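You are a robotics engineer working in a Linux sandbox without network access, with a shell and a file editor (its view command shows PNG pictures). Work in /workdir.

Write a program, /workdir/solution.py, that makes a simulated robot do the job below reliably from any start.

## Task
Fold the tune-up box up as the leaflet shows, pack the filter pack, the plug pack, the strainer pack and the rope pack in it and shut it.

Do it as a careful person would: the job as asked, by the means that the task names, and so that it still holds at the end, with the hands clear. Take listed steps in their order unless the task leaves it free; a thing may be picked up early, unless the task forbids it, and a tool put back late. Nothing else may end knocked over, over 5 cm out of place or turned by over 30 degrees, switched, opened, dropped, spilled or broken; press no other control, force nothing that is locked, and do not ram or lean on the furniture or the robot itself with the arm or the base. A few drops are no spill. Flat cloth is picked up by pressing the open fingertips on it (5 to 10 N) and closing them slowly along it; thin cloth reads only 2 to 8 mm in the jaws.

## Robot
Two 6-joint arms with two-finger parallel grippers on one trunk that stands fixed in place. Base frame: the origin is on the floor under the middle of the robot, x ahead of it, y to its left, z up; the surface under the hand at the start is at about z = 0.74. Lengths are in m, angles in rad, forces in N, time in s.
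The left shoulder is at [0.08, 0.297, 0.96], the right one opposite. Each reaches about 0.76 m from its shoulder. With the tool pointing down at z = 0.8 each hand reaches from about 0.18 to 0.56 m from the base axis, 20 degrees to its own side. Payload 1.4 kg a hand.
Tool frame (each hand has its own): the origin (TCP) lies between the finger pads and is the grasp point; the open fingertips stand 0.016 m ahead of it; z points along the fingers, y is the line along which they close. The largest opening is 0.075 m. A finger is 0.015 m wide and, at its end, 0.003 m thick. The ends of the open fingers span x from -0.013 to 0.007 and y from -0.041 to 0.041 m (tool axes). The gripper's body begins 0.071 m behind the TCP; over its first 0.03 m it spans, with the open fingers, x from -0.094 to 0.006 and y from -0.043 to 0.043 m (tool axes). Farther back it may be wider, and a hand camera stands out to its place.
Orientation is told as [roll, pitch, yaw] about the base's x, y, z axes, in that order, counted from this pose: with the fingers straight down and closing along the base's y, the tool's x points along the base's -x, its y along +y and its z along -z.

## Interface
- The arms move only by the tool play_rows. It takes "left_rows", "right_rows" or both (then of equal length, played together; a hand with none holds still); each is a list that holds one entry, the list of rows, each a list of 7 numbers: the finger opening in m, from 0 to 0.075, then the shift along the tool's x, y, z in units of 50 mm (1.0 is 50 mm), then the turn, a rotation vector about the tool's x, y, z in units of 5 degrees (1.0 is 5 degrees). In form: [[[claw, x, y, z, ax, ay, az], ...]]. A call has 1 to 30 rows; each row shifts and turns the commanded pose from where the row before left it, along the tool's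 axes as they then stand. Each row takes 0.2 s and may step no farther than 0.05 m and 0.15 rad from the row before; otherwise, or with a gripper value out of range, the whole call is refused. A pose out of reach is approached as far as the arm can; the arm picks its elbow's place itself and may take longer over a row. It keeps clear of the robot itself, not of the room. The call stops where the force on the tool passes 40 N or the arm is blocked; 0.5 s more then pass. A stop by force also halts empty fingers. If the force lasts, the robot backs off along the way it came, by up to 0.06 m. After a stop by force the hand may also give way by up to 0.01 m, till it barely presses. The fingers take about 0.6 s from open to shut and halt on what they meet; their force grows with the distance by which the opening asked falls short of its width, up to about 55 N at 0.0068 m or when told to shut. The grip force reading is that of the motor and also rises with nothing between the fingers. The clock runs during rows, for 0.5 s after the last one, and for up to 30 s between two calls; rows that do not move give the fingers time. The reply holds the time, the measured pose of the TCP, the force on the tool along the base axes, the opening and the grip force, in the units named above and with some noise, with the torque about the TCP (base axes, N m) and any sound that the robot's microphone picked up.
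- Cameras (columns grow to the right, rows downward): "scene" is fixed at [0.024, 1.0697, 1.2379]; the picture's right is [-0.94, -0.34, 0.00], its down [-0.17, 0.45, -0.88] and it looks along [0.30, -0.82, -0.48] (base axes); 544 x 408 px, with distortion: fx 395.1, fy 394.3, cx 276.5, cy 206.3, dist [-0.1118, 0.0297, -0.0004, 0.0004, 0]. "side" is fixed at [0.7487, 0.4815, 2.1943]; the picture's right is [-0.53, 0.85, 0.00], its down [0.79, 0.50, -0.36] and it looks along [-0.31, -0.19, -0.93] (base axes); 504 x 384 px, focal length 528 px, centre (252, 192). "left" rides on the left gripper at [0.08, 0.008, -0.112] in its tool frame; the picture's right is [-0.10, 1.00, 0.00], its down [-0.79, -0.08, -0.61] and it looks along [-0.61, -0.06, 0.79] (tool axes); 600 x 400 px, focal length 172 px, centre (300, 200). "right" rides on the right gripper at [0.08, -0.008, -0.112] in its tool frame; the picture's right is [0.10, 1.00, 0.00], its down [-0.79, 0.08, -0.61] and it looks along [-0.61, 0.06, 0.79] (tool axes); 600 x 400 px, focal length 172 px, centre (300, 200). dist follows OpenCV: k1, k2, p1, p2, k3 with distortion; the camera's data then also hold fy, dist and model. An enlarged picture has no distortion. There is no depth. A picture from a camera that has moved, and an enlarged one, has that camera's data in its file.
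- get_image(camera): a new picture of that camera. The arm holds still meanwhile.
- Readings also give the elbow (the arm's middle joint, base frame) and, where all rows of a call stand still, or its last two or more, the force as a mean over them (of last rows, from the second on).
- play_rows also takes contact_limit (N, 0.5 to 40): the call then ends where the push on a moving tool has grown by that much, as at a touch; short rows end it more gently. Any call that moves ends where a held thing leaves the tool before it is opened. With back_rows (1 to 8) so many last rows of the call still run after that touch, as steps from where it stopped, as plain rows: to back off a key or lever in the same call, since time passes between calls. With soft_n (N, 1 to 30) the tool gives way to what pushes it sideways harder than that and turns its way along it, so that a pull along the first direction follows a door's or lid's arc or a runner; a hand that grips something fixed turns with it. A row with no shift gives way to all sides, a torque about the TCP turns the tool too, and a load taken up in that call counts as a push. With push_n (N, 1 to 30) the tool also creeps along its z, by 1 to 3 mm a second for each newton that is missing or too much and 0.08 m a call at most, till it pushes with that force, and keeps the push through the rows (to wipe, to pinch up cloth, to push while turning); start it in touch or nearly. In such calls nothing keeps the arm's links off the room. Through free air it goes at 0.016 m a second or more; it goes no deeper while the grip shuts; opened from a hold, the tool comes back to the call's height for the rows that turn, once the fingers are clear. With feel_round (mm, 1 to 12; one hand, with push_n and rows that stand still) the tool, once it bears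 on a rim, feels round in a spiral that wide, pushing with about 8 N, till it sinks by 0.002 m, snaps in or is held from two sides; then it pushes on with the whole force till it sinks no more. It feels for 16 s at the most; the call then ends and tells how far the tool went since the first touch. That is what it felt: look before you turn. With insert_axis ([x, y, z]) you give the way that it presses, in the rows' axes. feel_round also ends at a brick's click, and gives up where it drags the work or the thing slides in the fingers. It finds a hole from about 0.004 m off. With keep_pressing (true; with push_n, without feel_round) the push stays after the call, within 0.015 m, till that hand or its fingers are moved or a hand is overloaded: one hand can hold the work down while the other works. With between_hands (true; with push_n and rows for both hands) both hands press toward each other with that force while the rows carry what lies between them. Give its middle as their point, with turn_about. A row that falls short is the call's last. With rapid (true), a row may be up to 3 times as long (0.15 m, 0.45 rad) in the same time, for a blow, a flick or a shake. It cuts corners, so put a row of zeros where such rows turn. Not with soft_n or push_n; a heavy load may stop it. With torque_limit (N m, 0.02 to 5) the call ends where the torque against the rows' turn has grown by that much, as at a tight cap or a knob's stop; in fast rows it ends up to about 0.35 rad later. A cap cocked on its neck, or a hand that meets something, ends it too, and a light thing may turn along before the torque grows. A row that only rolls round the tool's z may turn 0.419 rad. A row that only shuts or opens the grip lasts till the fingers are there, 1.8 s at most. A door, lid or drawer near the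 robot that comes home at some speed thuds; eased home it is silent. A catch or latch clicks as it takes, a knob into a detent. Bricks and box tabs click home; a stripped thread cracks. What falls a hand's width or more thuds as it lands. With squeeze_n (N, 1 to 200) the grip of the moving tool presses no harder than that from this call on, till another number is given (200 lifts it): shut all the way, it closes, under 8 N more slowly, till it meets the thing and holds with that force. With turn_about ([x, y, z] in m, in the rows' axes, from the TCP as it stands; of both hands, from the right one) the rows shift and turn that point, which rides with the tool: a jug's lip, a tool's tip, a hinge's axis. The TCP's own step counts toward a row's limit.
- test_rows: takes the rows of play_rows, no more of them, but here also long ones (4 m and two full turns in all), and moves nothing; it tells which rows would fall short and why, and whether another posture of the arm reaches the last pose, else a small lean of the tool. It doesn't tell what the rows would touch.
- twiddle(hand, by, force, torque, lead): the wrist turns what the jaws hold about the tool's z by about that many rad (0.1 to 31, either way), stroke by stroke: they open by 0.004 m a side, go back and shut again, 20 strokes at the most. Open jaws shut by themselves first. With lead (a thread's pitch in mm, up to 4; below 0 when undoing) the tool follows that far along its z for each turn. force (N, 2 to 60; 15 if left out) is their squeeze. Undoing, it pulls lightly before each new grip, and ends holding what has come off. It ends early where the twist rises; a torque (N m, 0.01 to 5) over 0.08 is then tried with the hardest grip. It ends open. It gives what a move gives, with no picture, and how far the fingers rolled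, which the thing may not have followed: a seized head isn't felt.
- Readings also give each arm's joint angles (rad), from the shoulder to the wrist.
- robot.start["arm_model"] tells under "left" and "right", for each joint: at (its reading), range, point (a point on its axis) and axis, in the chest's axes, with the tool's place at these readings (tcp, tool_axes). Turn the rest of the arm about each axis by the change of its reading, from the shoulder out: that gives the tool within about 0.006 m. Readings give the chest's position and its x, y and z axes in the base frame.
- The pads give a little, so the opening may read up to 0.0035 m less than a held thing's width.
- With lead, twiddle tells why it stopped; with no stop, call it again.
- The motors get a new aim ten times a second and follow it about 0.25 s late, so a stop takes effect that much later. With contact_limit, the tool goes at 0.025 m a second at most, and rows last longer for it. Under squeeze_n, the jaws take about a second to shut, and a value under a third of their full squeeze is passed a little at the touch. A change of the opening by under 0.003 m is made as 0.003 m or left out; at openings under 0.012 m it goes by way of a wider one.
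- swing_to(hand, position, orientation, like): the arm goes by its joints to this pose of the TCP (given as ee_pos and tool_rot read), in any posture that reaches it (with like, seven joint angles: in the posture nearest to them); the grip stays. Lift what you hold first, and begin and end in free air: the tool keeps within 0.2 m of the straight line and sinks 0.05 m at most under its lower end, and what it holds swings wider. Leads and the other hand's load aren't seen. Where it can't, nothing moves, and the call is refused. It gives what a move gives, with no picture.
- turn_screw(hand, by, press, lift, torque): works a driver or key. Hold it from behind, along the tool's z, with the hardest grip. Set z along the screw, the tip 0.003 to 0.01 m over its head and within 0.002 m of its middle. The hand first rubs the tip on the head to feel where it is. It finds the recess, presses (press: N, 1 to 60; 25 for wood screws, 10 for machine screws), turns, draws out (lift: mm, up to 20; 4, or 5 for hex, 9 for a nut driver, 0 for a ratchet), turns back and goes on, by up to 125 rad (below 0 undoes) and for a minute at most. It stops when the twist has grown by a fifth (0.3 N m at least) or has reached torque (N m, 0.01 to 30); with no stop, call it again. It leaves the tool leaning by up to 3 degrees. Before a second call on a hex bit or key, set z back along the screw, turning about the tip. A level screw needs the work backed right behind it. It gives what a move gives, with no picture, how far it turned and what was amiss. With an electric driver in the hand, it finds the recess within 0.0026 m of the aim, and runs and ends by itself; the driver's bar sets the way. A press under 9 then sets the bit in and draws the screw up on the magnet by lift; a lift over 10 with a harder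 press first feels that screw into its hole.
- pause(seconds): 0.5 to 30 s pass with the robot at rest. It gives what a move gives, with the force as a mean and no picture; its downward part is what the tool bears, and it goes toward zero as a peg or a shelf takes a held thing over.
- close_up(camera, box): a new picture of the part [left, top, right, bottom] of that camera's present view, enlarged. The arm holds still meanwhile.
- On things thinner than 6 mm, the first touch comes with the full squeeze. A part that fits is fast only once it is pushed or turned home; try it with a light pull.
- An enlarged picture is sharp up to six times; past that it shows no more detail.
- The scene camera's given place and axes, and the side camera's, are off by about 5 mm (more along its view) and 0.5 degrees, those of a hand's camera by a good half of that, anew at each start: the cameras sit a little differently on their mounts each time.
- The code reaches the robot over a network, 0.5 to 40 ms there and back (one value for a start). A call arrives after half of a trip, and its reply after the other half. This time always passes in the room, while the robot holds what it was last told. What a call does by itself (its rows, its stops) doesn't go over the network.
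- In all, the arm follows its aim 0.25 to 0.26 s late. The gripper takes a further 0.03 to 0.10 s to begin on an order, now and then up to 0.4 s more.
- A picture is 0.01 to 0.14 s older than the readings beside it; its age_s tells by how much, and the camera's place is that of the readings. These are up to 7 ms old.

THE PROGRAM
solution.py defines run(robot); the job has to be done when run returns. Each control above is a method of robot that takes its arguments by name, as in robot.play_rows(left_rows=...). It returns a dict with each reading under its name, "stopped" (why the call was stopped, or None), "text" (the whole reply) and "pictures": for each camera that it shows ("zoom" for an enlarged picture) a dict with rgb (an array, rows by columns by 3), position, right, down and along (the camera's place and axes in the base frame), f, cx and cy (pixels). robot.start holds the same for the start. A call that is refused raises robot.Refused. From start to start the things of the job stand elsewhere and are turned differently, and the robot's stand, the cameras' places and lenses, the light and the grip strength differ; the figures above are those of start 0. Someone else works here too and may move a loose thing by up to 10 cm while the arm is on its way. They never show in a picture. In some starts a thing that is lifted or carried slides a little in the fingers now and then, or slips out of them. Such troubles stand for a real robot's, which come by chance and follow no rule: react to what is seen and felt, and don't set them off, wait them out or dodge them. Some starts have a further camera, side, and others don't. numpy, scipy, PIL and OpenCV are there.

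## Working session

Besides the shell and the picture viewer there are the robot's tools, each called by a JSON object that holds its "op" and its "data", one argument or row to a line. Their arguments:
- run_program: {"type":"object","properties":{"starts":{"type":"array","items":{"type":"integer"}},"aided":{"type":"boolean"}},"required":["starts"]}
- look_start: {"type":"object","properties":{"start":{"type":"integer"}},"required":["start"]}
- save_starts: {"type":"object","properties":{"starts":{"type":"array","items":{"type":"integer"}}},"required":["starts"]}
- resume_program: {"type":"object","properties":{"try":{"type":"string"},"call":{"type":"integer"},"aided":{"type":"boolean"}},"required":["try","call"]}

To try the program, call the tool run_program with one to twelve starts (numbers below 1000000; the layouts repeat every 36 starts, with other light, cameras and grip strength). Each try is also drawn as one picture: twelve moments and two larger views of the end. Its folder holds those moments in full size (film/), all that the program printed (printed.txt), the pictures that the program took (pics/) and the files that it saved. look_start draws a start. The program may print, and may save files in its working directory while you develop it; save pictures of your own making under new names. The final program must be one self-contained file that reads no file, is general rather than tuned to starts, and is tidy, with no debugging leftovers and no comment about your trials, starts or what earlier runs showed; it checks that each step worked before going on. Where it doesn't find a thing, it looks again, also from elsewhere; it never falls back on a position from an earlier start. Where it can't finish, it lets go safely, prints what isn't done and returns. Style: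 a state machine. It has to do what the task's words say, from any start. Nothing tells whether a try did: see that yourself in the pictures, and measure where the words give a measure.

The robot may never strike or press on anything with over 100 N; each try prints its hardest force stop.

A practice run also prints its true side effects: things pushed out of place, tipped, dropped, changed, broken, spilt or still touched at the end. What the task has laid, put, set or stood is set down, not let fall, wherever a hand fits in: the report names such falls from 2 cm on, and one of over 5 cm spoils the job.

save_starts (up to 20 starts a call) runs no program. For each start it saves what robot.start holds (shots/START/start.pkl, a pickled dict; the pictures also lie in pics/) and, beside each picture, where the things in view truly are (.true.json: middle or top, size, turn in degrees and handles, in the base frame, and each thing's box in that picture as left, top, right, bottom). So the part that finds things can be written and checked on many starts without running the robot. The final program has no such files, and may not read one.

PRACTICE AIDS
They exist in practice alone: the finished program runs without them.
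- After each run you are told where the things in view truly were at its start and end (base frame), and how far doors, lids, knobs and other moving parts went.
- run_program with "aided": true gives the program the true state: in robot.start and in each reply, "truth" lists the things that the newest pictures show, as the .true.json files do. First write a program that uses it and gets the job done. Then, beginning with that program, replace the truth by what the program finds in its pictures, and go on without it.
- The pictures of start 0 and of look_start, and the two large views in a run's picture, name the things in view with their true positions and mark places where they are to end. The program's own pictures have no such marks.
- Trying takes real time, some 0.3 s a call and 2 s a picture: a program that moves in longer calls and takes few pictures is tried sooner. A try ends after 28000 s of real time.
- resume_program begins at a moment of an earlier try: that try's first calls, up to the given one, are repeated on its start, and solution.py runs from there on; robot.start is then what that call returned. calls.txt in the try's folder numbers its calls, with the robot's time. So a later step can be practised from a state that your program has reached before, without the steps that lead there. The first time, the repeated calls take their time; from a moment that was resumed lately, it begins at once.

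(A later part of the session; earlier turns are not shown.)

View /workdir/runs/129_start101/film.png

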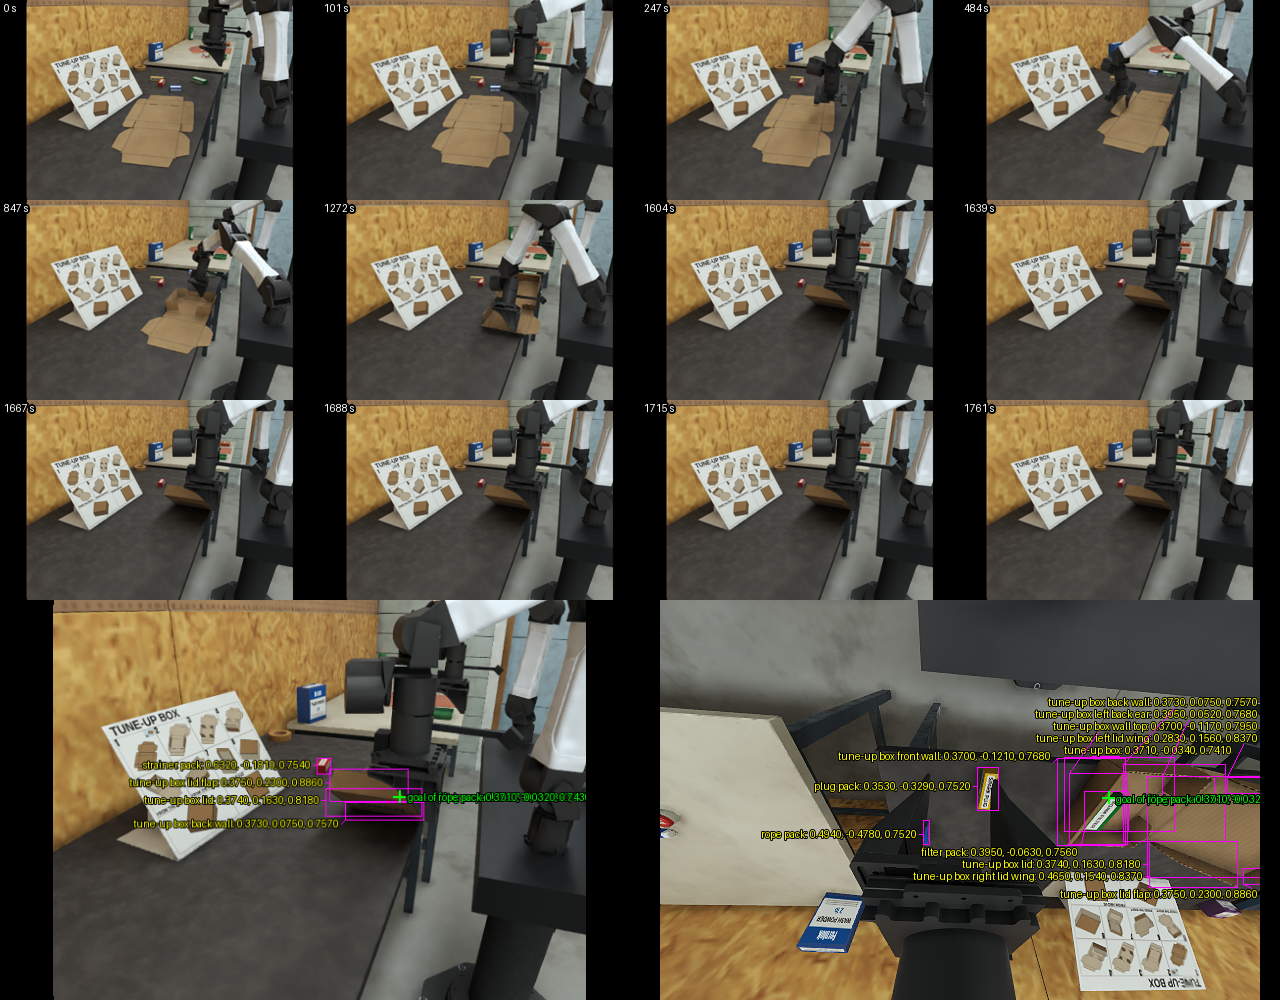

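View /workdir/runs/129_start120/film.png

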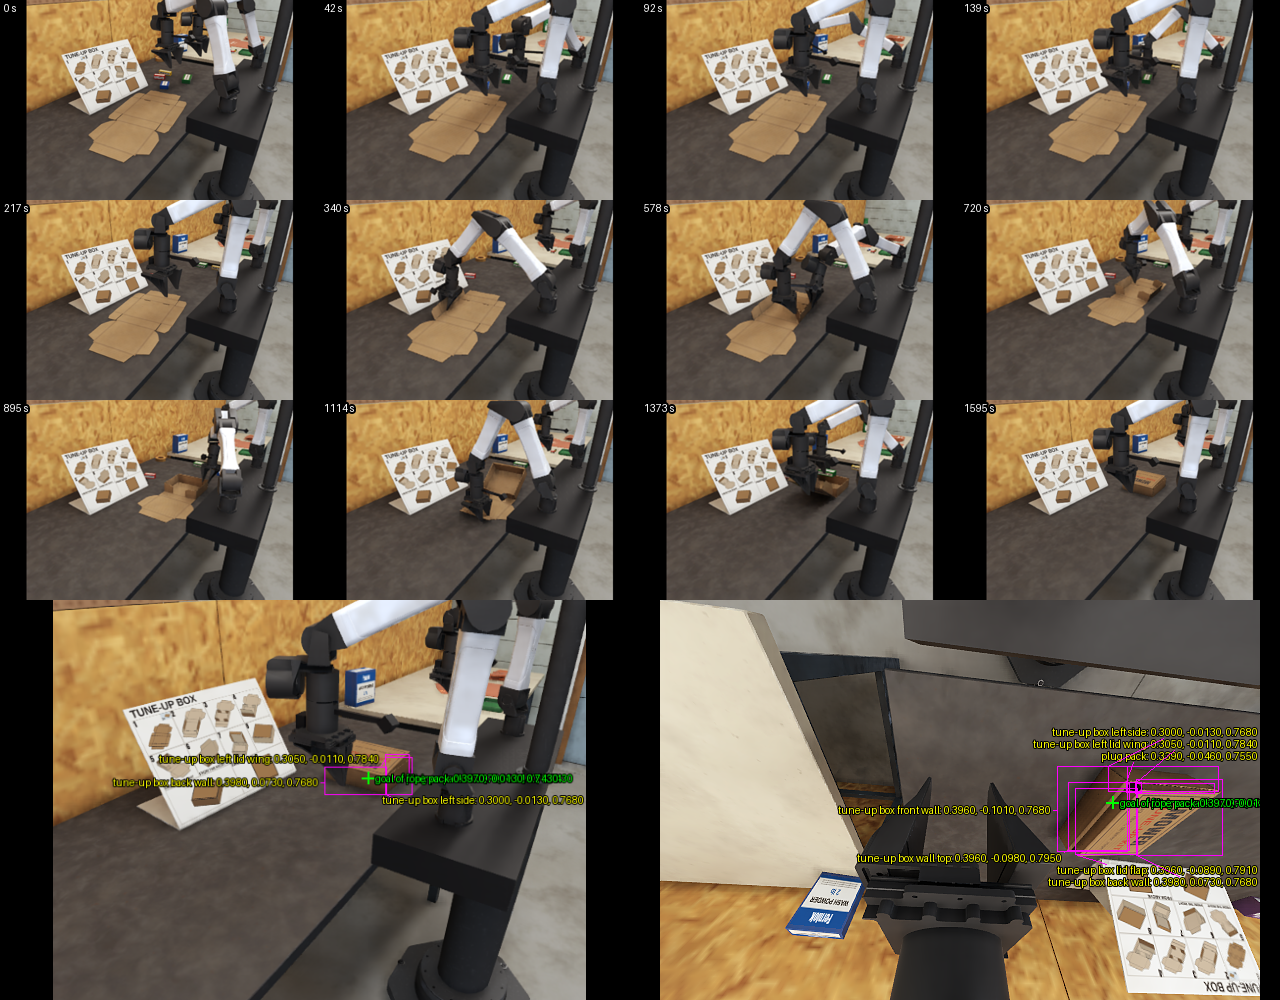

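```bash
cd /workdir; ls; wc -l src/*.py; cat src/j_job.py
```

```text
dev
pics
runs
shots
solution.py
src
start0
view
   112 src/a_geom.py
   237 src/b_arm.py
    90 src/c_box.py
   430 src/d_see.py
   121 src/e_rig.py
   191 src/f_plan.py
   277 src/f_zeyes.py
   619 src/g_fold.py
   137 src/h_shut.py
   200 src/i_pack.py
   251 src/j_job.py
  2665 total
from i_pack import *


# ---------------------------------------------------------------- the job

WORKPLACE = [(400, 50, 0)]
EARS = ("near back ear", "far back ear", "near front ear", "far front ear")
LID_FOLDS = (("far wing", 82, WORKPLACE), ("flap", 44, WORKPLACE), ("near wing", 82, [(360, 0, 0), (460, -25, 20)]))
ROCKING_PLACE = (380, 10, 0)
PACKING_PLACE = (390, -25, 0)
MOST_TROUBLES = 25


class Job(Packer):
    """The state machine. Each state checks its own result, does one thing toward it, and names the next state."""

    def __init__(self, robot):
        super().__init__(robot)
        self.state = "survey"
        self.tries = {}
        self.learnt = set()

    def attempt(self, what, most):
        self.tries[what] = self.tries.get(what, 0) + 1
        if self.tries[what] > most:
            raise GiveUp(f"can't {what}")

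    def angle(self, crease):
        angles = self.estimate.angles()
        return angles[crease] + angles["inner"] * (crease == "ridge")

    def fold(self, crease, liked, hands=HANDS):
        self.attempt("fold the " + crease, 18)
        straddle = self.settle(lambda: self.plan_straddle(crease, hands), liked)
        self.bend(straddle)
        if self.angle(crease) < straddle.angle + 2:
            raise Trouble(f"the {crease} did not bend")

    def learn_hands(self):
        for hand in HANDS:
            if hand not in self.learnt and self.learn_fingertips(hand):
                self.learnt.add(hand)

    def find_lost_packs(self):
        """Looks at the loose packs again, and searches for those whose places aren't known."""
        self.spot_packs("scene", [name for name in PACK_SIZES if name in self.things])
        lost = [name for name in PACK_SIZES if self.pose_of(name) is None and not (self.held and self.held[1] == name)]
        for name in lost:
            self.attempt(f"find the {name} pack", 5)
        self.find_packs(lost)

    def survey(self):
        self.attempt("find the things", 3)
        self.find_box()
        self.find_leaflet()
        self.spot_packs("scene", PACK_SIZES, 30.0)
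        for hand in HANDS:
            self.learn_arm(hand)
        self.learn_hands()
        self.find_table_edges()
        self.find_lost_packs()
        return "make_room"

    def make_room(self):
        """Moves the packs out of the way of the folding."""
        names = [name for name in PACK_SIZES if name in self.things and self.is_in_the_way(name, self.pose_of(name))]
        names.sort(key=lambda name: self.pose_of(name)[1, 3])
        if self.held:
            self.set_down(self.parking_places)
        elif not self.take_any(names, self.parking_places) and not self.fetch_any(names, 4):
            return "raise_sides"
        return "make_room"

    def take_any(self, names, goals_for):
        for name in names:
            with contextlib.suppress(NoRoom):
                way = self.plan_taking(name, goals_for(name))
                self.attempt(f"carry the {name} pack", 10)
                self.take(name, *way)
                return True
        return False

    def fetch_any(self, names, most):
        for name in names:
            with contextlib.suppress(NoRoom):
                if self.tries.get(f"fetch the {name} pack", 0) < most:
                    way = self.plan_fetching(name)
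                    self.attempt(f"fetch the {name} pack", most)
                    self.fetch(name, *way)
                    return True
        return False

    def raise_sides(self):
        """The side that has come farthest for its tries goes first. If neither will, the flat blank is drawn nearer."""
        flat = [side for side in SIDES[::-1] if self.angle(side) < 76]
        if not flat:
            self.learn_hands()
            return "turn_ears"
        if any(self.angle(side) > 60 for side in SIDES):
            self.fold(flat[0], WORKPLACE if flat[0] == "far side" else [(400, 50, 20), (400, 50, -20)])
            return "raise_sides"
        flat.sort(key=lambda side: 6 * self.tries.get("fold the " + side, 0) - self.angle(side))
        for side in flat if self.caution < 8 else ():
            with contextlib.suppress(NoRoom):
                self.fold(side, WORKPLACE)
                return "raise_sides"
        self.attempt("draw the blank nearer", 8)
        self.pull_in()
        return "raise_sides"

    def turn_ears(self):
        self.firm = {ear for ear in EARS if self.angle(ear) >= 68}
        self.assume({ear: min(self.angle(ear), 86) for ear in self.firm}, 1.0)
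        ear = next((ear for ear in EARS if ear not in self.firm), None)
        if ear is None:
            return "roll_front_wall"
        self.attempt(f"turn the {ear} in", 4)
        if "back" in ear:
            self.turn_back_ear(ear, *self.settle(lambda: self.plan_back_ear(ear), WORKPLACE))
        else:
            self.turn_front_ear(ear, *self.settle(lambda: self.plan_front_ear(ear), WORKPLACE))
        return "turn_ears"

    def roll_front_wall(self):
        """The inner wall is first creased a little, so that a fingertip gets under it."""
        if "front" in self.firm:
            return "raise_back_wall"
        if self.angle("ridge") < 14 and self.angle("front") < FLAT:
            self.fold("ridge", WORKPLACE, ("left",))
        else:
            hold = self.settle(self.plan_front, [ROCKING_PLACE])
            self.attempt("lock the front wall", 5)
            self.roll_front(hold)
        return "roll_front_wall"

    def raise_back_wall(self):
        """The tray is tipped up over the back crease, and rests there propped on the lid."""
        if self.tilt() > 20:
            return "fold_lid_edges"
        try:
            way = self.settle(lambda: self.plan_rock((93, 38), (22, 27)), [ROCKING_PLACE])
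        except NoRoom:
            way = self.settle(lambda: self.plan_rock((88, 36), (27, 33)), [ROCKING_PLACE])
        self.attempt("raise the back wall", 6)
        self.rock(*way)
        return "raise_back_wall"

    def fold_lid_edges(self):
        """With the tray tipped up, the lid lies on the table, where its wings and flap can be folded."""
        for crease, least, liked in LID_FOLDS:
            if self.angle(crease) < least:
                if self.estimate.lying_on != "back":
                    return "raise_back_wall"
                self.fold(crease, liked)
                return "fold_lid_edges"
        return "set_tray_down"

    def set_tray_down(self):
        if self.estimate.lying_on == "floor":
            self.settle(self.plan_packing, [PACKING_PLACE])
            return "pack"
        way = self.settle(lambda: self.plan_rock((0,), (27, 35)), [ROCKING_PLACE])
        self.attempt("set the tray down", 4)
        self.rock(*way)
        return "set_tray_down"

    def pack(self):
        """A pack that can't go to its seat in one grasp is first put, or slid, to a handier place."""
        names = [name for name in PACK_SIZES if not self.is_seated(name)]
        if not names:
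            return "shut_lid"
        if self.held:
            self.set_down(self.seats, self.handy_places)
            return "pack"
        for name in names:
            if self.take_any([name], self.seats):
                return "pack"
            if not self.is_handy(name) and (self.take_any([name], self.handy_places) or self.fetch_any([name], 10)):
                return "pack"
        self.attempt("move the box for packing", 2)
        self.settle(lambda: self.plan_taking(names[0], self.seats(names[0])), [PACKING_PLACE])
        return "pack"

    def shut_lid(self):
        ways = self.settle(self.plan_shutting, [PACKING_PLACE])
        self.attempt("shut the lid", 4)
        self.shut(*ways)
        return "check_lid"

    def check_lid(self):
        for hand in HANDS[::-1]:
            self.park(hand)
        self.hands.pause(15)
        self.disturbed("back", "lid")
        self.refind_box([self.overview(130), *map(self.view, HANDS)])
        return "done" if self.angle("back") > 80 and self.angle("back") + self.angle("lid") > 172 else "shut_lid"

    def let_go(self):
        """Frees the hands, except from a pack that is still held, and takes them up and away."""
        if not self.holds_pack():
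            self.held = None
        for hand in sorted(HANDS, key=lambda hand: hand == self.holder):
            if self.where(hand)[2, 3] < TABLE_Z + 130:
                with contextlib.suppress(Trouble):
                    self.lift_off(hand, 70, gap=None if self.carries(hand) else min(OPEN, self.hands.gap(hand) + 22))
        for hand in HANDS:
            if not self.carries(hand):
                self.park(hand)

    def recover(self):
        """Lets go, and finds the box and the packs anew. Creases that were moved stay in doubt until the next close look."""
        self.let_go()
        if self.state != "survey":
            moved = set(self.unsure)
            self.disturbed()
            self.refind_box([self.overview(130), *map(self.view, HANDS)])
            self.disturbed(*moved, drift=1.0)
            self.find_lost_packs()

    def give_up(self, reason):
        with contextlib.suppress(Trouble):
            self.let_go()
            if self.held:
                self.set_down()
                self.let_go()
        print(f"Not done: stopped at '{self.state.replace('_', ' ')}' ({reason}).")

    def run(self):
        troubled = False
        while self.state != "done":
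            try:
                if troubled:
                    self.attempt("get over the troubles", MOST_TROUBLES)
                    self.recover()
                    troubled = False
                self.state = self.step()
                self.caution = 0.0
            except Trouble as trouble:
                print(f"{self.state}: {trouble}")
                troubled, self.caution = True, (self.caution + 4) % 12
            except GiveUp as reason:
                self.give_up(reason)
                return
        print("The box is folded, packed and shut.")

    def step(self):
        return getattr(self, self.state)()


def run(robot):
    Job(robot).run()
```

```bash
cd /workdir; cat src/h_shut.py; cat src/f_zeyes.py
```

```text
from g_fold import *


# ---------------------------------------------------------------- shutting the lid

RIDGE_TOP = (-83.5, 56.0)
LID_HALF_SHUT = 50.0
LID_TAKEN = 62.0
TUCK = ((63, 85), (64, 102), (66, 113), (72, 113), (77, 110))       # lid and flap while the flap goes in
SHUT = {"back": 89, "lid": 92, "flap": 88, "near wing": 90, "far wing": 90, "near back ear": 90, "far back ear": 90}
FRONT_WALL = ["front", "ridge", "inner", "near front ear", "far front ear"]


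class Closer(Folder):
    def lid_pose(self, way, lid, back=90.0):
        """Closed fingers on the lid: the farther it is shut, the nearer to its hinge."""
        R, u = way
        spot = spot_on("lid", u, np.interp(lid, (15, LID_HALF_SHUT), (135, 45)))
        return self.touching(R, {"back": back, "lid": lid}, "lid", spot)

    def back_pose(self, way, back=90.0):
        R, u = way
        return self.touching(R, {"back": back}, "back", spot_on("back", u, 36))

    def corner_pose(self, way, lid, flap):
        """The pose and opening with one fingertip on the lid and the other on its flap."""
        side, pitch = way
        frames = self.estimate.frames(changes={"back": 90, "lid": lid, "flap": flap})
        tips = [apply(frames[panel], spot_on("flap", 0, out)) for panel, out in (("lid", -24), ("flap", 28))]
        along = frames["floor"][:3, 0]
        R = aim(np.cross(tips[0] - tips[1], along), side * along) @ rot(Y, pitch)
        return tip_pose(R, np.mean(tips, 0), TIP_POINT), np.linalg.norm(tips[0] - tips[1])

    def ridge_pose(self, way, inward=0.0):
        R = self.corner_pose(way, 90, 50)[0][:3, :3]
        return tip_pose(R, apply(self.estimate.box(), (0, *RIDGE_TOP) + inward * Y), TIP_POINT)

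    def plan_shutting(self):
        """How the left hand pushes lid and back wall, and how the right one holds the front wall and the flap."""
        angles, yaw = self.estimate.angles(), heading(self.estimate.box()[:, 0])
        stages = [(angles["lid"], angles["back"]), (angles["lid"], 90), (30, 90), (LID_HALF_SHUT, 90)]
        blocks = [self.blocks({"lid": lid, "back": back}) for lid, back in stages]
        pushes, tucks = [], []
        for u, tilt, aside, camera in itertools.product((-30, 0), (30, 40), (-30, 0, 30), range(0, 360, 30)):
            way = leaning(tilt, yaw + 90 + aside, camera), u
            if posture("left", self.back_pose(way))[1] > 5:
                poses = [self.lid_pose(way, *stage) for stage in stages] + [self.back_pose(way)]
                ease = self.ease("left", poses, 0, ["back", "lid", "flap"], blocks + blocks[-1:])
                pushes.append((ease, 0.05 * abs(u) + 0.03 * abs(aside), coarse_balls("left", poses[-2], 0), way))
        stages = ((LID_TAKEN, 55), TUCK[2], TUCK[-1], (91, -15))
        blocks = [self.blocks({"back": 90, "lid": lid, "flap": max(flap, 90 * (lid > 90))}) for lid, flap in stages]
        for way in itertools.product((-1, 1), (-20, -10, 0, 10, 20)):
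            poses = [self.corner_pose(way, *stage)[0] for stage in stages] + [self.ridge_pose(way)]
            ease = self.ease("right", poses, 40, ["flap", "lid", *FRONT_WALL], blocks + blocks[-1:])
            if min(self.joint_room("right", T) for T in self.way_to_corner(way)[0]) > 8:
                tucks.append((ease, 0.15 * abs(way[1]), coarse_balls("right", poses[0], 55), way))
        rooms = [(min(a[0], b[0], ball_gap(a[2], b[2]) - ARMS_APART), a, b) for a in pushes for b in tucks]
        return self.best([(room - a[1] - b[1], (a[3], b[3])) for room, a, b in rooms if room >= 0], "shut the lid")

    def hold_ridge(self, tuck):
        """Presses on the narrow top of the front wall, and feels for it to either side if the fingertips slide past."""
        self.travel("right", shift(0, 0, 35) @ self.ridge_pose(tuck), grip=0)
        for inward in (0, -5, 5, -10):
            self.look("right")
            with contextlib.suppress(Trouble):
                return self.bear_down("right", self.ridge_pose(tuck, inward), 10)
            self.rise("right", 45)
            self.disturbed()
        raise Trouble("the fingers missed the front wall")

    def lower_lid(self, push, tuck):
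        """The right hand holds the front wall while the left one raises the back wall and brings the wings in."""
        self.park("left")
        self.hold_ridge(tuck)
        self.note("holding", "right")
        angles = self.estimate.angles()
        self.travel("left", self.lid_pose(push, angles["lid"], angles["back"] - 9) @ shift(0, 0, -30), grip=0)
        self.look("left")
        angles = self.estimate.angles()
        first = min(angles["lid"], LID_HALF_SHUT)
        self.disturbed("back", "lid", "flap")
        self.go("left", *[self.lid_pose(push, angles["lid"], back) for back in np.linspace(angles["back"] - 9, 90, 7)],
                *[self.lid_pose(push, lid) for lid in np.linspace(first, LID_HALF_SHUT, 8)], speed=70, settle=1)
        self.note("swept", "left")
        self.assume({"back": 90, "lid": LID_HALF_SHUT})

    def way_to_corner(self, tuck):
        """The right hand's poses from the front wall up round the flap, then along with the lid's corner; its opening."""
        T, gap = self.corner_pose(tuck, LID_TAKEN, np.clip(self.estimate.angles()["flap"] - 10, 50, 80))
        corners = [apply(self.estimate.frames(changes={"back": 90, "lid": lid})["lid"], PANELS["flap"][1])
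                   for lid in np.linspace(LID_HALF_SHUT - 14, LID_TAKEN, 5)]
        arc = [shift(corner - corners[-1]) @ T for corner in corners]
        aside = shift(-60 * self.estimate.box()[:3, 1]) @ self.ridge_pose(tuck)
        return [shift(0, 0, 20) @ aside, shift(0, 0, 100) @ aside, shift(0, 0, 15) @ arc[0]], arc, gap

    def take_corner(self, push, tuck):
        """The right hand takes the lid over at its flap, and the left one moves behind the back wall."""
        rise, arc, gap = self.way_to_corner(tuck)
        self.go("right", shift(0, 0, 12) @ self.where("right"), *rise, grip=[0, 0, gap, gap], speed=90, squeeze_n=200)
        self.rebase("right")
        self.go("right", *arc, speed=50, settle=1)
        self.note("taken", "left", "right")
        away = shift(0, 0, -22)
        self.go("left", self.where("left") @ away, self.back_pose(push, 70) @ away @ away, self.back_pose(push, 70),
                self.back_pose(push), speed=60, settle=1)
        self.note("backed", "left", "right")

    def tuck_flap(self, push, tuck):
        """Both hands make up for what the soft joints give way to the flap's spring."""
        extra = {hand: np.zeros(3) for hand in HANDS}
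        for lid, flap in TUCK:
            T, gap = self.corner_pose(tuck, lid, flap)
            goals = {"left": self.back_pose(push), "right": T}
            for _ in range(3):
                self.move({h: [shift(extra[h]) @ goals[h]] for h in HANDS}, grips={"right": gap}, speed=30, turn=20, settle=1)
                short = {h: apply(goals[h], TIP_POINT) - apply(self.where(h), TIP_POINT) for h in HANDS}
                self.note(f"tuck {lid} {flap} x={extra['left'][1]:.0f},{extra['right'][1]:.0f},{extra['right'][2]:.0f}", "left", "right")
                if max(map(np.linalg.norm, short.values())) < 2.0:
                    break
                extra = {h: np.clip(extra[h] + 0.9 * short[h], -20, 20) for h in HANDS}

    def press_home(self, push, tuck):
        for lid, flap in ((78, 70), (80, 25), (86, 0), (91, -15)):
            T, gap = self.corner_pose(tuck, lid, flap)
            self.move({"left": [self.back_pose(push)], "right": [T]}, grips={"right": gap}, speed=30, turn=20, settle=1)
            self.note(f"press {lid}", "left", "right")
        self.hands.pause(5)
        self.note("home", "right")
        self.lift_off("right")
        self.go("left", self.back_pose(push, 70), self.back_pose(push, 70) @ shift(0, 0, -60), speed=80)

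    def shut(self, push, tuck):
        self.lower_lid(push, tuck)
        self.take_corner(push, tuck)
        self.tuck_flap(push, tuck)
        self.press_home(push, tuck)
        self.assume(SHUT)
from f_plan import *


# ---------------------------------------------------------------- finding things

PACK_SIZES = {"filter": (100, 52, 26), "plug": (88, 25, 25), "strainer": (70, 30, 28), "rope": (66, 50, 24)}
PACK_GROUND = cuboid((130, 830), (-620, 520), (TABLE_Z, TABLE_Z + 30))
LEAFLET_FACE = frame(rot(Y, 30)) @ shift(0, 0, 153)                # seen from the middle of its lower edge
LEAFLET_HALF = np.array([1.0, 210.0, 150.0])

# Hand postures for learning the arm's errors: place from the point looked at (x, outward, z), yaw, pitch, roll.
LEARNING_POSES = ((-60, 0, 140, -20, 0, 0), (0, -50, 65, -40, 20, 0), (0, -50, 65, -40, 45, 0), (0, 0, 65, -90, 30, 0),
                  (-30, 0, 65, -40, 10, 35), (-30, 0, 65, -40, 10, -35), (-60, 60, 65, 30, 0, 0), (-100, 0, 65, -120, 0, 0))

# Places from which a hand's camera overlooks the table: hand, x, y, and the heading that it faces.
OUTLOOKS = (("right", 370, -330, -75), ("right", 370, -330, 70), ("right", 450, -160, -50), ("right", 450, -160, 100),
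            ("left", 430, 130, -90), ("right", 270, -300, 0), ("left", 330, 330, 80))


def half_size(name):
    return np.array(PACK_SIZES[name]) / 2


def leaflet_pairs(place, depths):
    """Pairs of points just inside and just outside the leaflet's outline."""
    ring = np.array([(0, s, t, 0, 0, np.sign(t)) for s in np.linspace(-0.9, 0.9, 14) for t in (-1, 1)]
                    + [(0, s, t, 0, np.sign(s), 0) for s in (-1, 1) for t in np.linspace(-0.9, 0.9, 10)])
    F = planar(*place, TABLE_Z) @ LEAFLET_FACE
    return [apply(F, np.vstack([ring[:, :3] * LEAFLET_HALF + side * depth * ring[:, 3:] for depth in depths]))
            for side in (-1, 1)]


def pack_patches(view, name):
    """Patches of a pack's colour that could lie on the table, as (outline, place, millimetres per pixel)."""
    patches, wall = [], colour_mask(view, "wall")
    for outline in blobs(colour_mask(view, name) & silhouette(view, [PACK_GROUND]), 7, 8):
        middle = view.on_level(outline.mean(0), TABLE_Z + 14)
        grain = np.linalg.norm(middle - view.pose[:3, 3]) / view.f[0]
        (left, top), (right, bottom) = (np.maximum(outline.mean(0) + s * 45 / grain, 0).astype(int) for s in (-1, 1))
        on_table = np.all(middle >= PACK_GROUND.min(0)) and np.all(middle <= PACK_GROUND.max(0))
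        if on_table and wall[top:bottom + 1, left:right + 1].mean() < 0.4:
            patches.append((outline, middle, grain))
    return patches[:3]


class Eyes(Room):
    """Finds the box, the packs, the leaflet and the table's edges, and keeps track of them."""

    def __init__(self, robot):
        super().__init__(robot)
        self.unsure = set()             # creases whose angles have to be found anew
        self.firm = set()               # creases that are locked
        self.calm = True                # whether the box has been left alone since it was last seen
        self.edges = []

    def inland(self, point):
        """How far a point lies within the table's near edge and right end."""
        return min(normal @ point[:3] - offset for normal, offset in self.edges)

    def outlooks(self):
        """Takes a free hand to one outlook after the other, and names it each time."""
        for hand, x, y, facing in OUTLOOKS:
            T = frame(rot(Z, facing) @ TOOL_DOWN, (x, y, TABLE_Z + 170))
            if not self.carries(hand) and self.ease(hand, [T], OPEN, (), self.blocks()) >= 0:
                self.park(other(hand))
                self.travel(hand, T, grip=OPEN)
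                yield hand

    def find_table_edges(self):
        views = []
        for hand in self.outlooks():
            views.append(self.view(hand))
            near = len(views) > 1 and table_edge(views, X, np.arange(100.0, 420.0, 2), np.arange(-430.0, 600.0, 8))
            end = near and table_edge(views, Y, np.arange(-720.0, -380.0, 2), -np.arange(near[1] + 20, 700.0, 6))
            self.note_edges(views)
            if end:
                self.edges = [near, end]
                return
        raise Trouble("the table's edges are not to be seen")

    def find_leaflet(self):
        self.things.pop("leaflet", None)
        views = [self.view(camera) for camera in ("scene", *HANDS)]
        whites = [colour_mask(view, "leaflet").astype(np.float32) for view in views]
        place, score = locate(lambda at, depths: [(view, white, leaflet_pairs(at, depths)) for view, white in zip(views, whites)],
                              np.array([660.0, 170.0, 0.0]), 300, 25)
        self.note(f"leaflet {ints(place)} {score:.0f}")
        if score < 10:
            raise Trouble("the leaflet is not to be seen")
        self.things["leaflet"] = (planar(*place, TABLE_Z) @ LEAFLET_FACE @ shift(20, 0, 0), LEAFLET_HALF + (24, 10, 5))

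    # -- the packs

    def lies_in_box(self, name, pose):
        u, v, _ = apply(inv(self.estimate.frames()["floor"]) @ pose, CORNERS * half_size(name)).T
        return self.estimate.angles()["front"] > 60 and np.abs(u).max() < 100 and np.abs(v).max() < 92

    def put(self, name, pose):
        """Enters a pack as lying in the box or elsewhere."""
        self.forget(name)
        if self.lies_in_box(name, pose):
            self.packed[name] = inv(self.estimate.frames()["floor"]) @ pose, half_size(name)
        else:
            self.things[name] = pose, half_size(name)

    def pose_of(self, name):
        """Where a pack was last seen or put; None if that isn't known."""
        if name in self.packed:
            return self.estimate.frames()["floor"] @ self.packed[name][0]
        return self.things[name][0] if name in self.things else None

    def forget(self, name):
        self.things.pop(name, None)
        self.packed.pop(name, None)

    def sight(self, view, name, doubt):
        """Enters a pack if a picture shows it well enough, lying on the table or on card."""
        half, blocks, found = half_size(name), self.blocks(), []
        level = TABLE_Z + half[2] + 1.5
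        for outline, middle, grain in pack_patches(view, name):
            covers = [corners for cover, corners in blocks.between(middle, view.pose[:3, 3]).items() if cover != name]
            pose, misfit, plain = fit_cuboid(view, outline, half, lambda p: planar(*p, level),
                                             [np.array([*middle[:2], yaw]) for yaw in (0, 60, 120)],
                                             view.robot | silhouette(view, covers))
            self.note(f"#sight {view.name[0]} {name} {ints(pose[:2, 3])},{heading(pose[:, 0]):.0f} m{misfit:.1f} p{plain:.2f} g{grain:.1f}")
            if plain > 0.45 and misfit < 2.5 + 0.8 * grain and (misfit + grain) / plain ** 2 < doubt:
                found.append((misfit / plain, pose))
        if found:
            pose = min(found, key=lambda option: option[0])[1]
            before = self.pose_of(name)
            self.put(name, pose @ planar(0, 0, 180 * (before is not None and pose[:3, 0] @ before[:3, 0] < 0)))
        return bool(found)

    def spot_packs(self, camera, names, doubt=9.0):
        """Looks for packs with one camera, closely where need be; returns the names of those it didn't find."""
        view = self.view(camera) if names else None
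        return [name for name in names if not self.sight(view, name, min(doubt, 4.0))
                and not any(self.sight(self.view(camera, middle + CORNERS * (85, 85, 20)), name, doubt)
                            for _, middle, _ in pack_patches(view, name))]

    def see_pack(self, hand, name, expected):
        """Makes sure that the pack below a hand still lies about where it was."""
        if self.spot_packs(hand, [name], 7.0) and self.spot_packs("scene", [name]):
            self.forget(name)
        if self.pose_of(name) is None or sum(apart(expected, self.pose_of(name))) > 30:
            raise Trouble(f"the {name} pack is not where it was")

    def see_held(self, hand, name, grasp):
        """The grasp (the tool in the pack's frame) as it is now, since the pack may have slid in the fingers."""
        view, tool = self.view(hand), self.where(hand)
        held = tool @ inv(grasp)
        area = silhouette(view, [apply(held, CORNERS * (half_size(name) + (35, 6, 30)))])
        outlines = blobs(colour_mask(view, name) & area, 31, 100)
        if not outlines:
            raise Trouble(f"the {name} pack is not in the fingers")
        pose, misfit, plain = fit_cuboid(view, outlines[0], half_size(name), lambda p: held @ shift(*p),
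                                         [np.zeros(3)], view.robot)
        self.note(f"#held {name} {ints((inv(held) @ pose)[:3, 3])} {ints(rotvec((inv(held) @ pose)[:3, :3]))} {misfit:.1f} {plain:.2f}")
        return inv(pose) @ tool if misfit < 1.5 and plain > 0.3 else grasp

    def find_packs(self, names):
        """Looks for packs with the fixed camera and then, as long as one is missing, from several places."""
        missing = self.spot_packs("scene", names)
        for hand in self.outlooks() if missing else ():
            missing = self.spot_packs(hand, missing)
            if not missing:
                return
        for name in missing:
            self.forget(name)
        if missing:
            raise Trouble("no sight of the pack: " + ", ".join(missing))

    # -- the box

    def assume(self, angles, spread=3.0):
        for crease, angle in angles.items():
            self.estimate.loosen(self.estimate.crease_index(crease), spread, angle)

    def disturbed(self, *creases, drift=4.0):
        """Notes that the box may have slid, and that some creases have new angles."""
        self.unsure.update(creases)
        self.calm = False
        self.estimate.blur(self.estimate.part["place"], [drift, drift, 0.35 * drift])
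        for crease, angle in self.estimate.angles().items():
            self.estimate.blur(self.estimate.crease_index(crease), 2.0 if angle > 3 and crease not in self.firm else 0.2)

    def overview(self, margin=30.0):
        """The fixed camera's picture, enlarged round the box."""
        corners = np.vstack(panel_slabs(self.estimate.frames()))
        return self.view("scene", (corners[None] + margin * CORNERS[:, None]).reshape(-1, 3))

    def fit_box(self, views, span, turn):
        """Searches for the box and takes in what the pictures show of it; returns whether it was found."""
        estimate, place = self.estimate, self.estimate.part["place"]
        before = estimate.x.copy(), estimate.P.copy()
        x = estimate.search(views, span, turn)
        estimate.blur(place, np.abs(x - estimate.x)[place] + (1.5, 1.5, 0.5))
        for crease in sorted(self.unsure, key=CREASES.index):
            estimate.scan(views, x, crease)
        share = estimate.fit(views, x)
        self.note(f"#fit {'+'.join(v.name[0] for v in views)} {span} {share:.2f} d={ints((estimate.x - before[0])[place])}")
        if share < FOUND:
            estimate.x, estimate.P = before
            return False
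        for ear in (crease for crease in self.unsure if crease.endswith(" ear")):
            estimate.scan(views, estimate.x, ear)
        if estimate.angles()["back"] < 10:
            estimate.lying_on = "floor"
        self.unsure, self.calm = set(), True
        return True

    def refind_box(self, views):
        """Searches widely; the box may also have rocked over its back crease."""
        estimate = self.estimate
        for _ in range(2):
            if self.fit_box(views, 130, 30):
                return
            if estimate.angles()["back"] > 10:
                estimate.lying_on = "floor" if estimate.lying_on == "back" else "back"
                self.disturbed("back")
        raise Trouble("the box is not to be made out")

    def look(self, hand):
        """Brings the estimate up to date from where a hand is."""
        expected, calm = self.estimate.frames()["floor"], self.calm
        own = self.view(hand)
        if (calm and self.fit_box([own], 0, 0)) or self.fit_box([own, self.overview()], 24, 8):
            return
        self.refind_box([own, self.overview(130)])
        if calm and sum(apart(expected, self.estimate.frames()["floor"])) > 30:
            raise Trouble("the box is not where it was")

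    def find_box(self):
        """Finds the flat blank anywhere on the table."""
        estimate, place = self.estimate, self.estimate.part["place"]
        scene = self.view("scene")
        estimate.loosen(place, (20, 20, 3), (430, 180, 0))
        estimate.x = estimate.search([scene], 260, 50)
        found = [self.fit_box([scene], 12, 5)] + [self.fit_box([self.view(hand)], 70, 10) for hand in HANDS]
        if sum(found) < 2:
            raise Trouble("the blank is not to be seen")

    # -- learning the errors of arms and cameras

    def learn_arm(self, hand):
        """Looks at the box from many postures."""
        s, middle = side_of(hand), self.estimate.box()[:3, 3]
        middle = arm_base(hand) + (middle - arm_base(hand)) * min(1.0, 450 / np.linalg.norm((middle - arm_base(hand))[:2]))
        self.park(other(hand))
        for x, y, z, yaw, pitch, roll in LEARNING_POSES:
            R = rot(Z, s * yaw) @ rot(Y, -pitch) @ rot(X, s * roll) @ TOOL_DOWN
            poses = (frame(R, (middle[0] + x - back, middle[1] + s * y, TABLE_Z + z + up))
                     for up in (0, 30, 60) for back in (0, 50))
            T = next((T for T in poses if self.ease(hand, [T], OPEN, (), self.blocks(), 30) >= 10), None)
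            if T is not None:
                self.travel(hand, T, grip=OPEN)
                self.fit_box([self.view(hand)], 24, 8)

    def learn_fingertips(self, hand):
        """Takes a close picture of the open fingertips against flat card; returns whether that worked."""
        frames, blocks, rated = self.estimate.frames(), self.blocks(), []
        for u, v, yaw, pitch in itertools.product((-40, 0, 40), (-150, -100, -50, 0, 50, 200), range(-90, 91, 30), (0, 20)):
            T = frame(rot(Z, yaw) @ rot(Y, -pitch) @ TOOL_DOWN, apply(self.estimate.box(), (u, v, 52)))
            camera = (T @ camera_mount(hand))[:3, 3]
            rays = apply(T, [(6, side * 52, TIP + 8) for side in (-1, 1)]) - camera
            behind = apply(inv(frames["floor"]), camera + rays * (TABLE_Z - camera[2]) / rays[:, 2:])
            if np.all(np.abs(behind[:, 0]) < 80) and np.all(behind[:, 1] > -180) and np.all(behind[:, 1] < 290):
                rated.append((self.ease(hand, [T], OPEN, (), blocks) - 0.02 * abs(yaw) - 0.02 * abs(v) - 0.1 * pitch, T))
        for _, T in sorted((option for option in rated if option[0] > -50), key=lambda option: -option[0])[:3]:
            self.park(other(hand))
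            self.travel(hand, T, grip=OPEN)
            self.look(hand)
            close = self.view(hand, apply(self.where(hand), cuboid((-12, 25), (-60, 60), (TIP,))))
            if self.estimate.fit_fingertips(close, self.hands.gap(hand)):
                self.look(hand)
                return True
        return False
```

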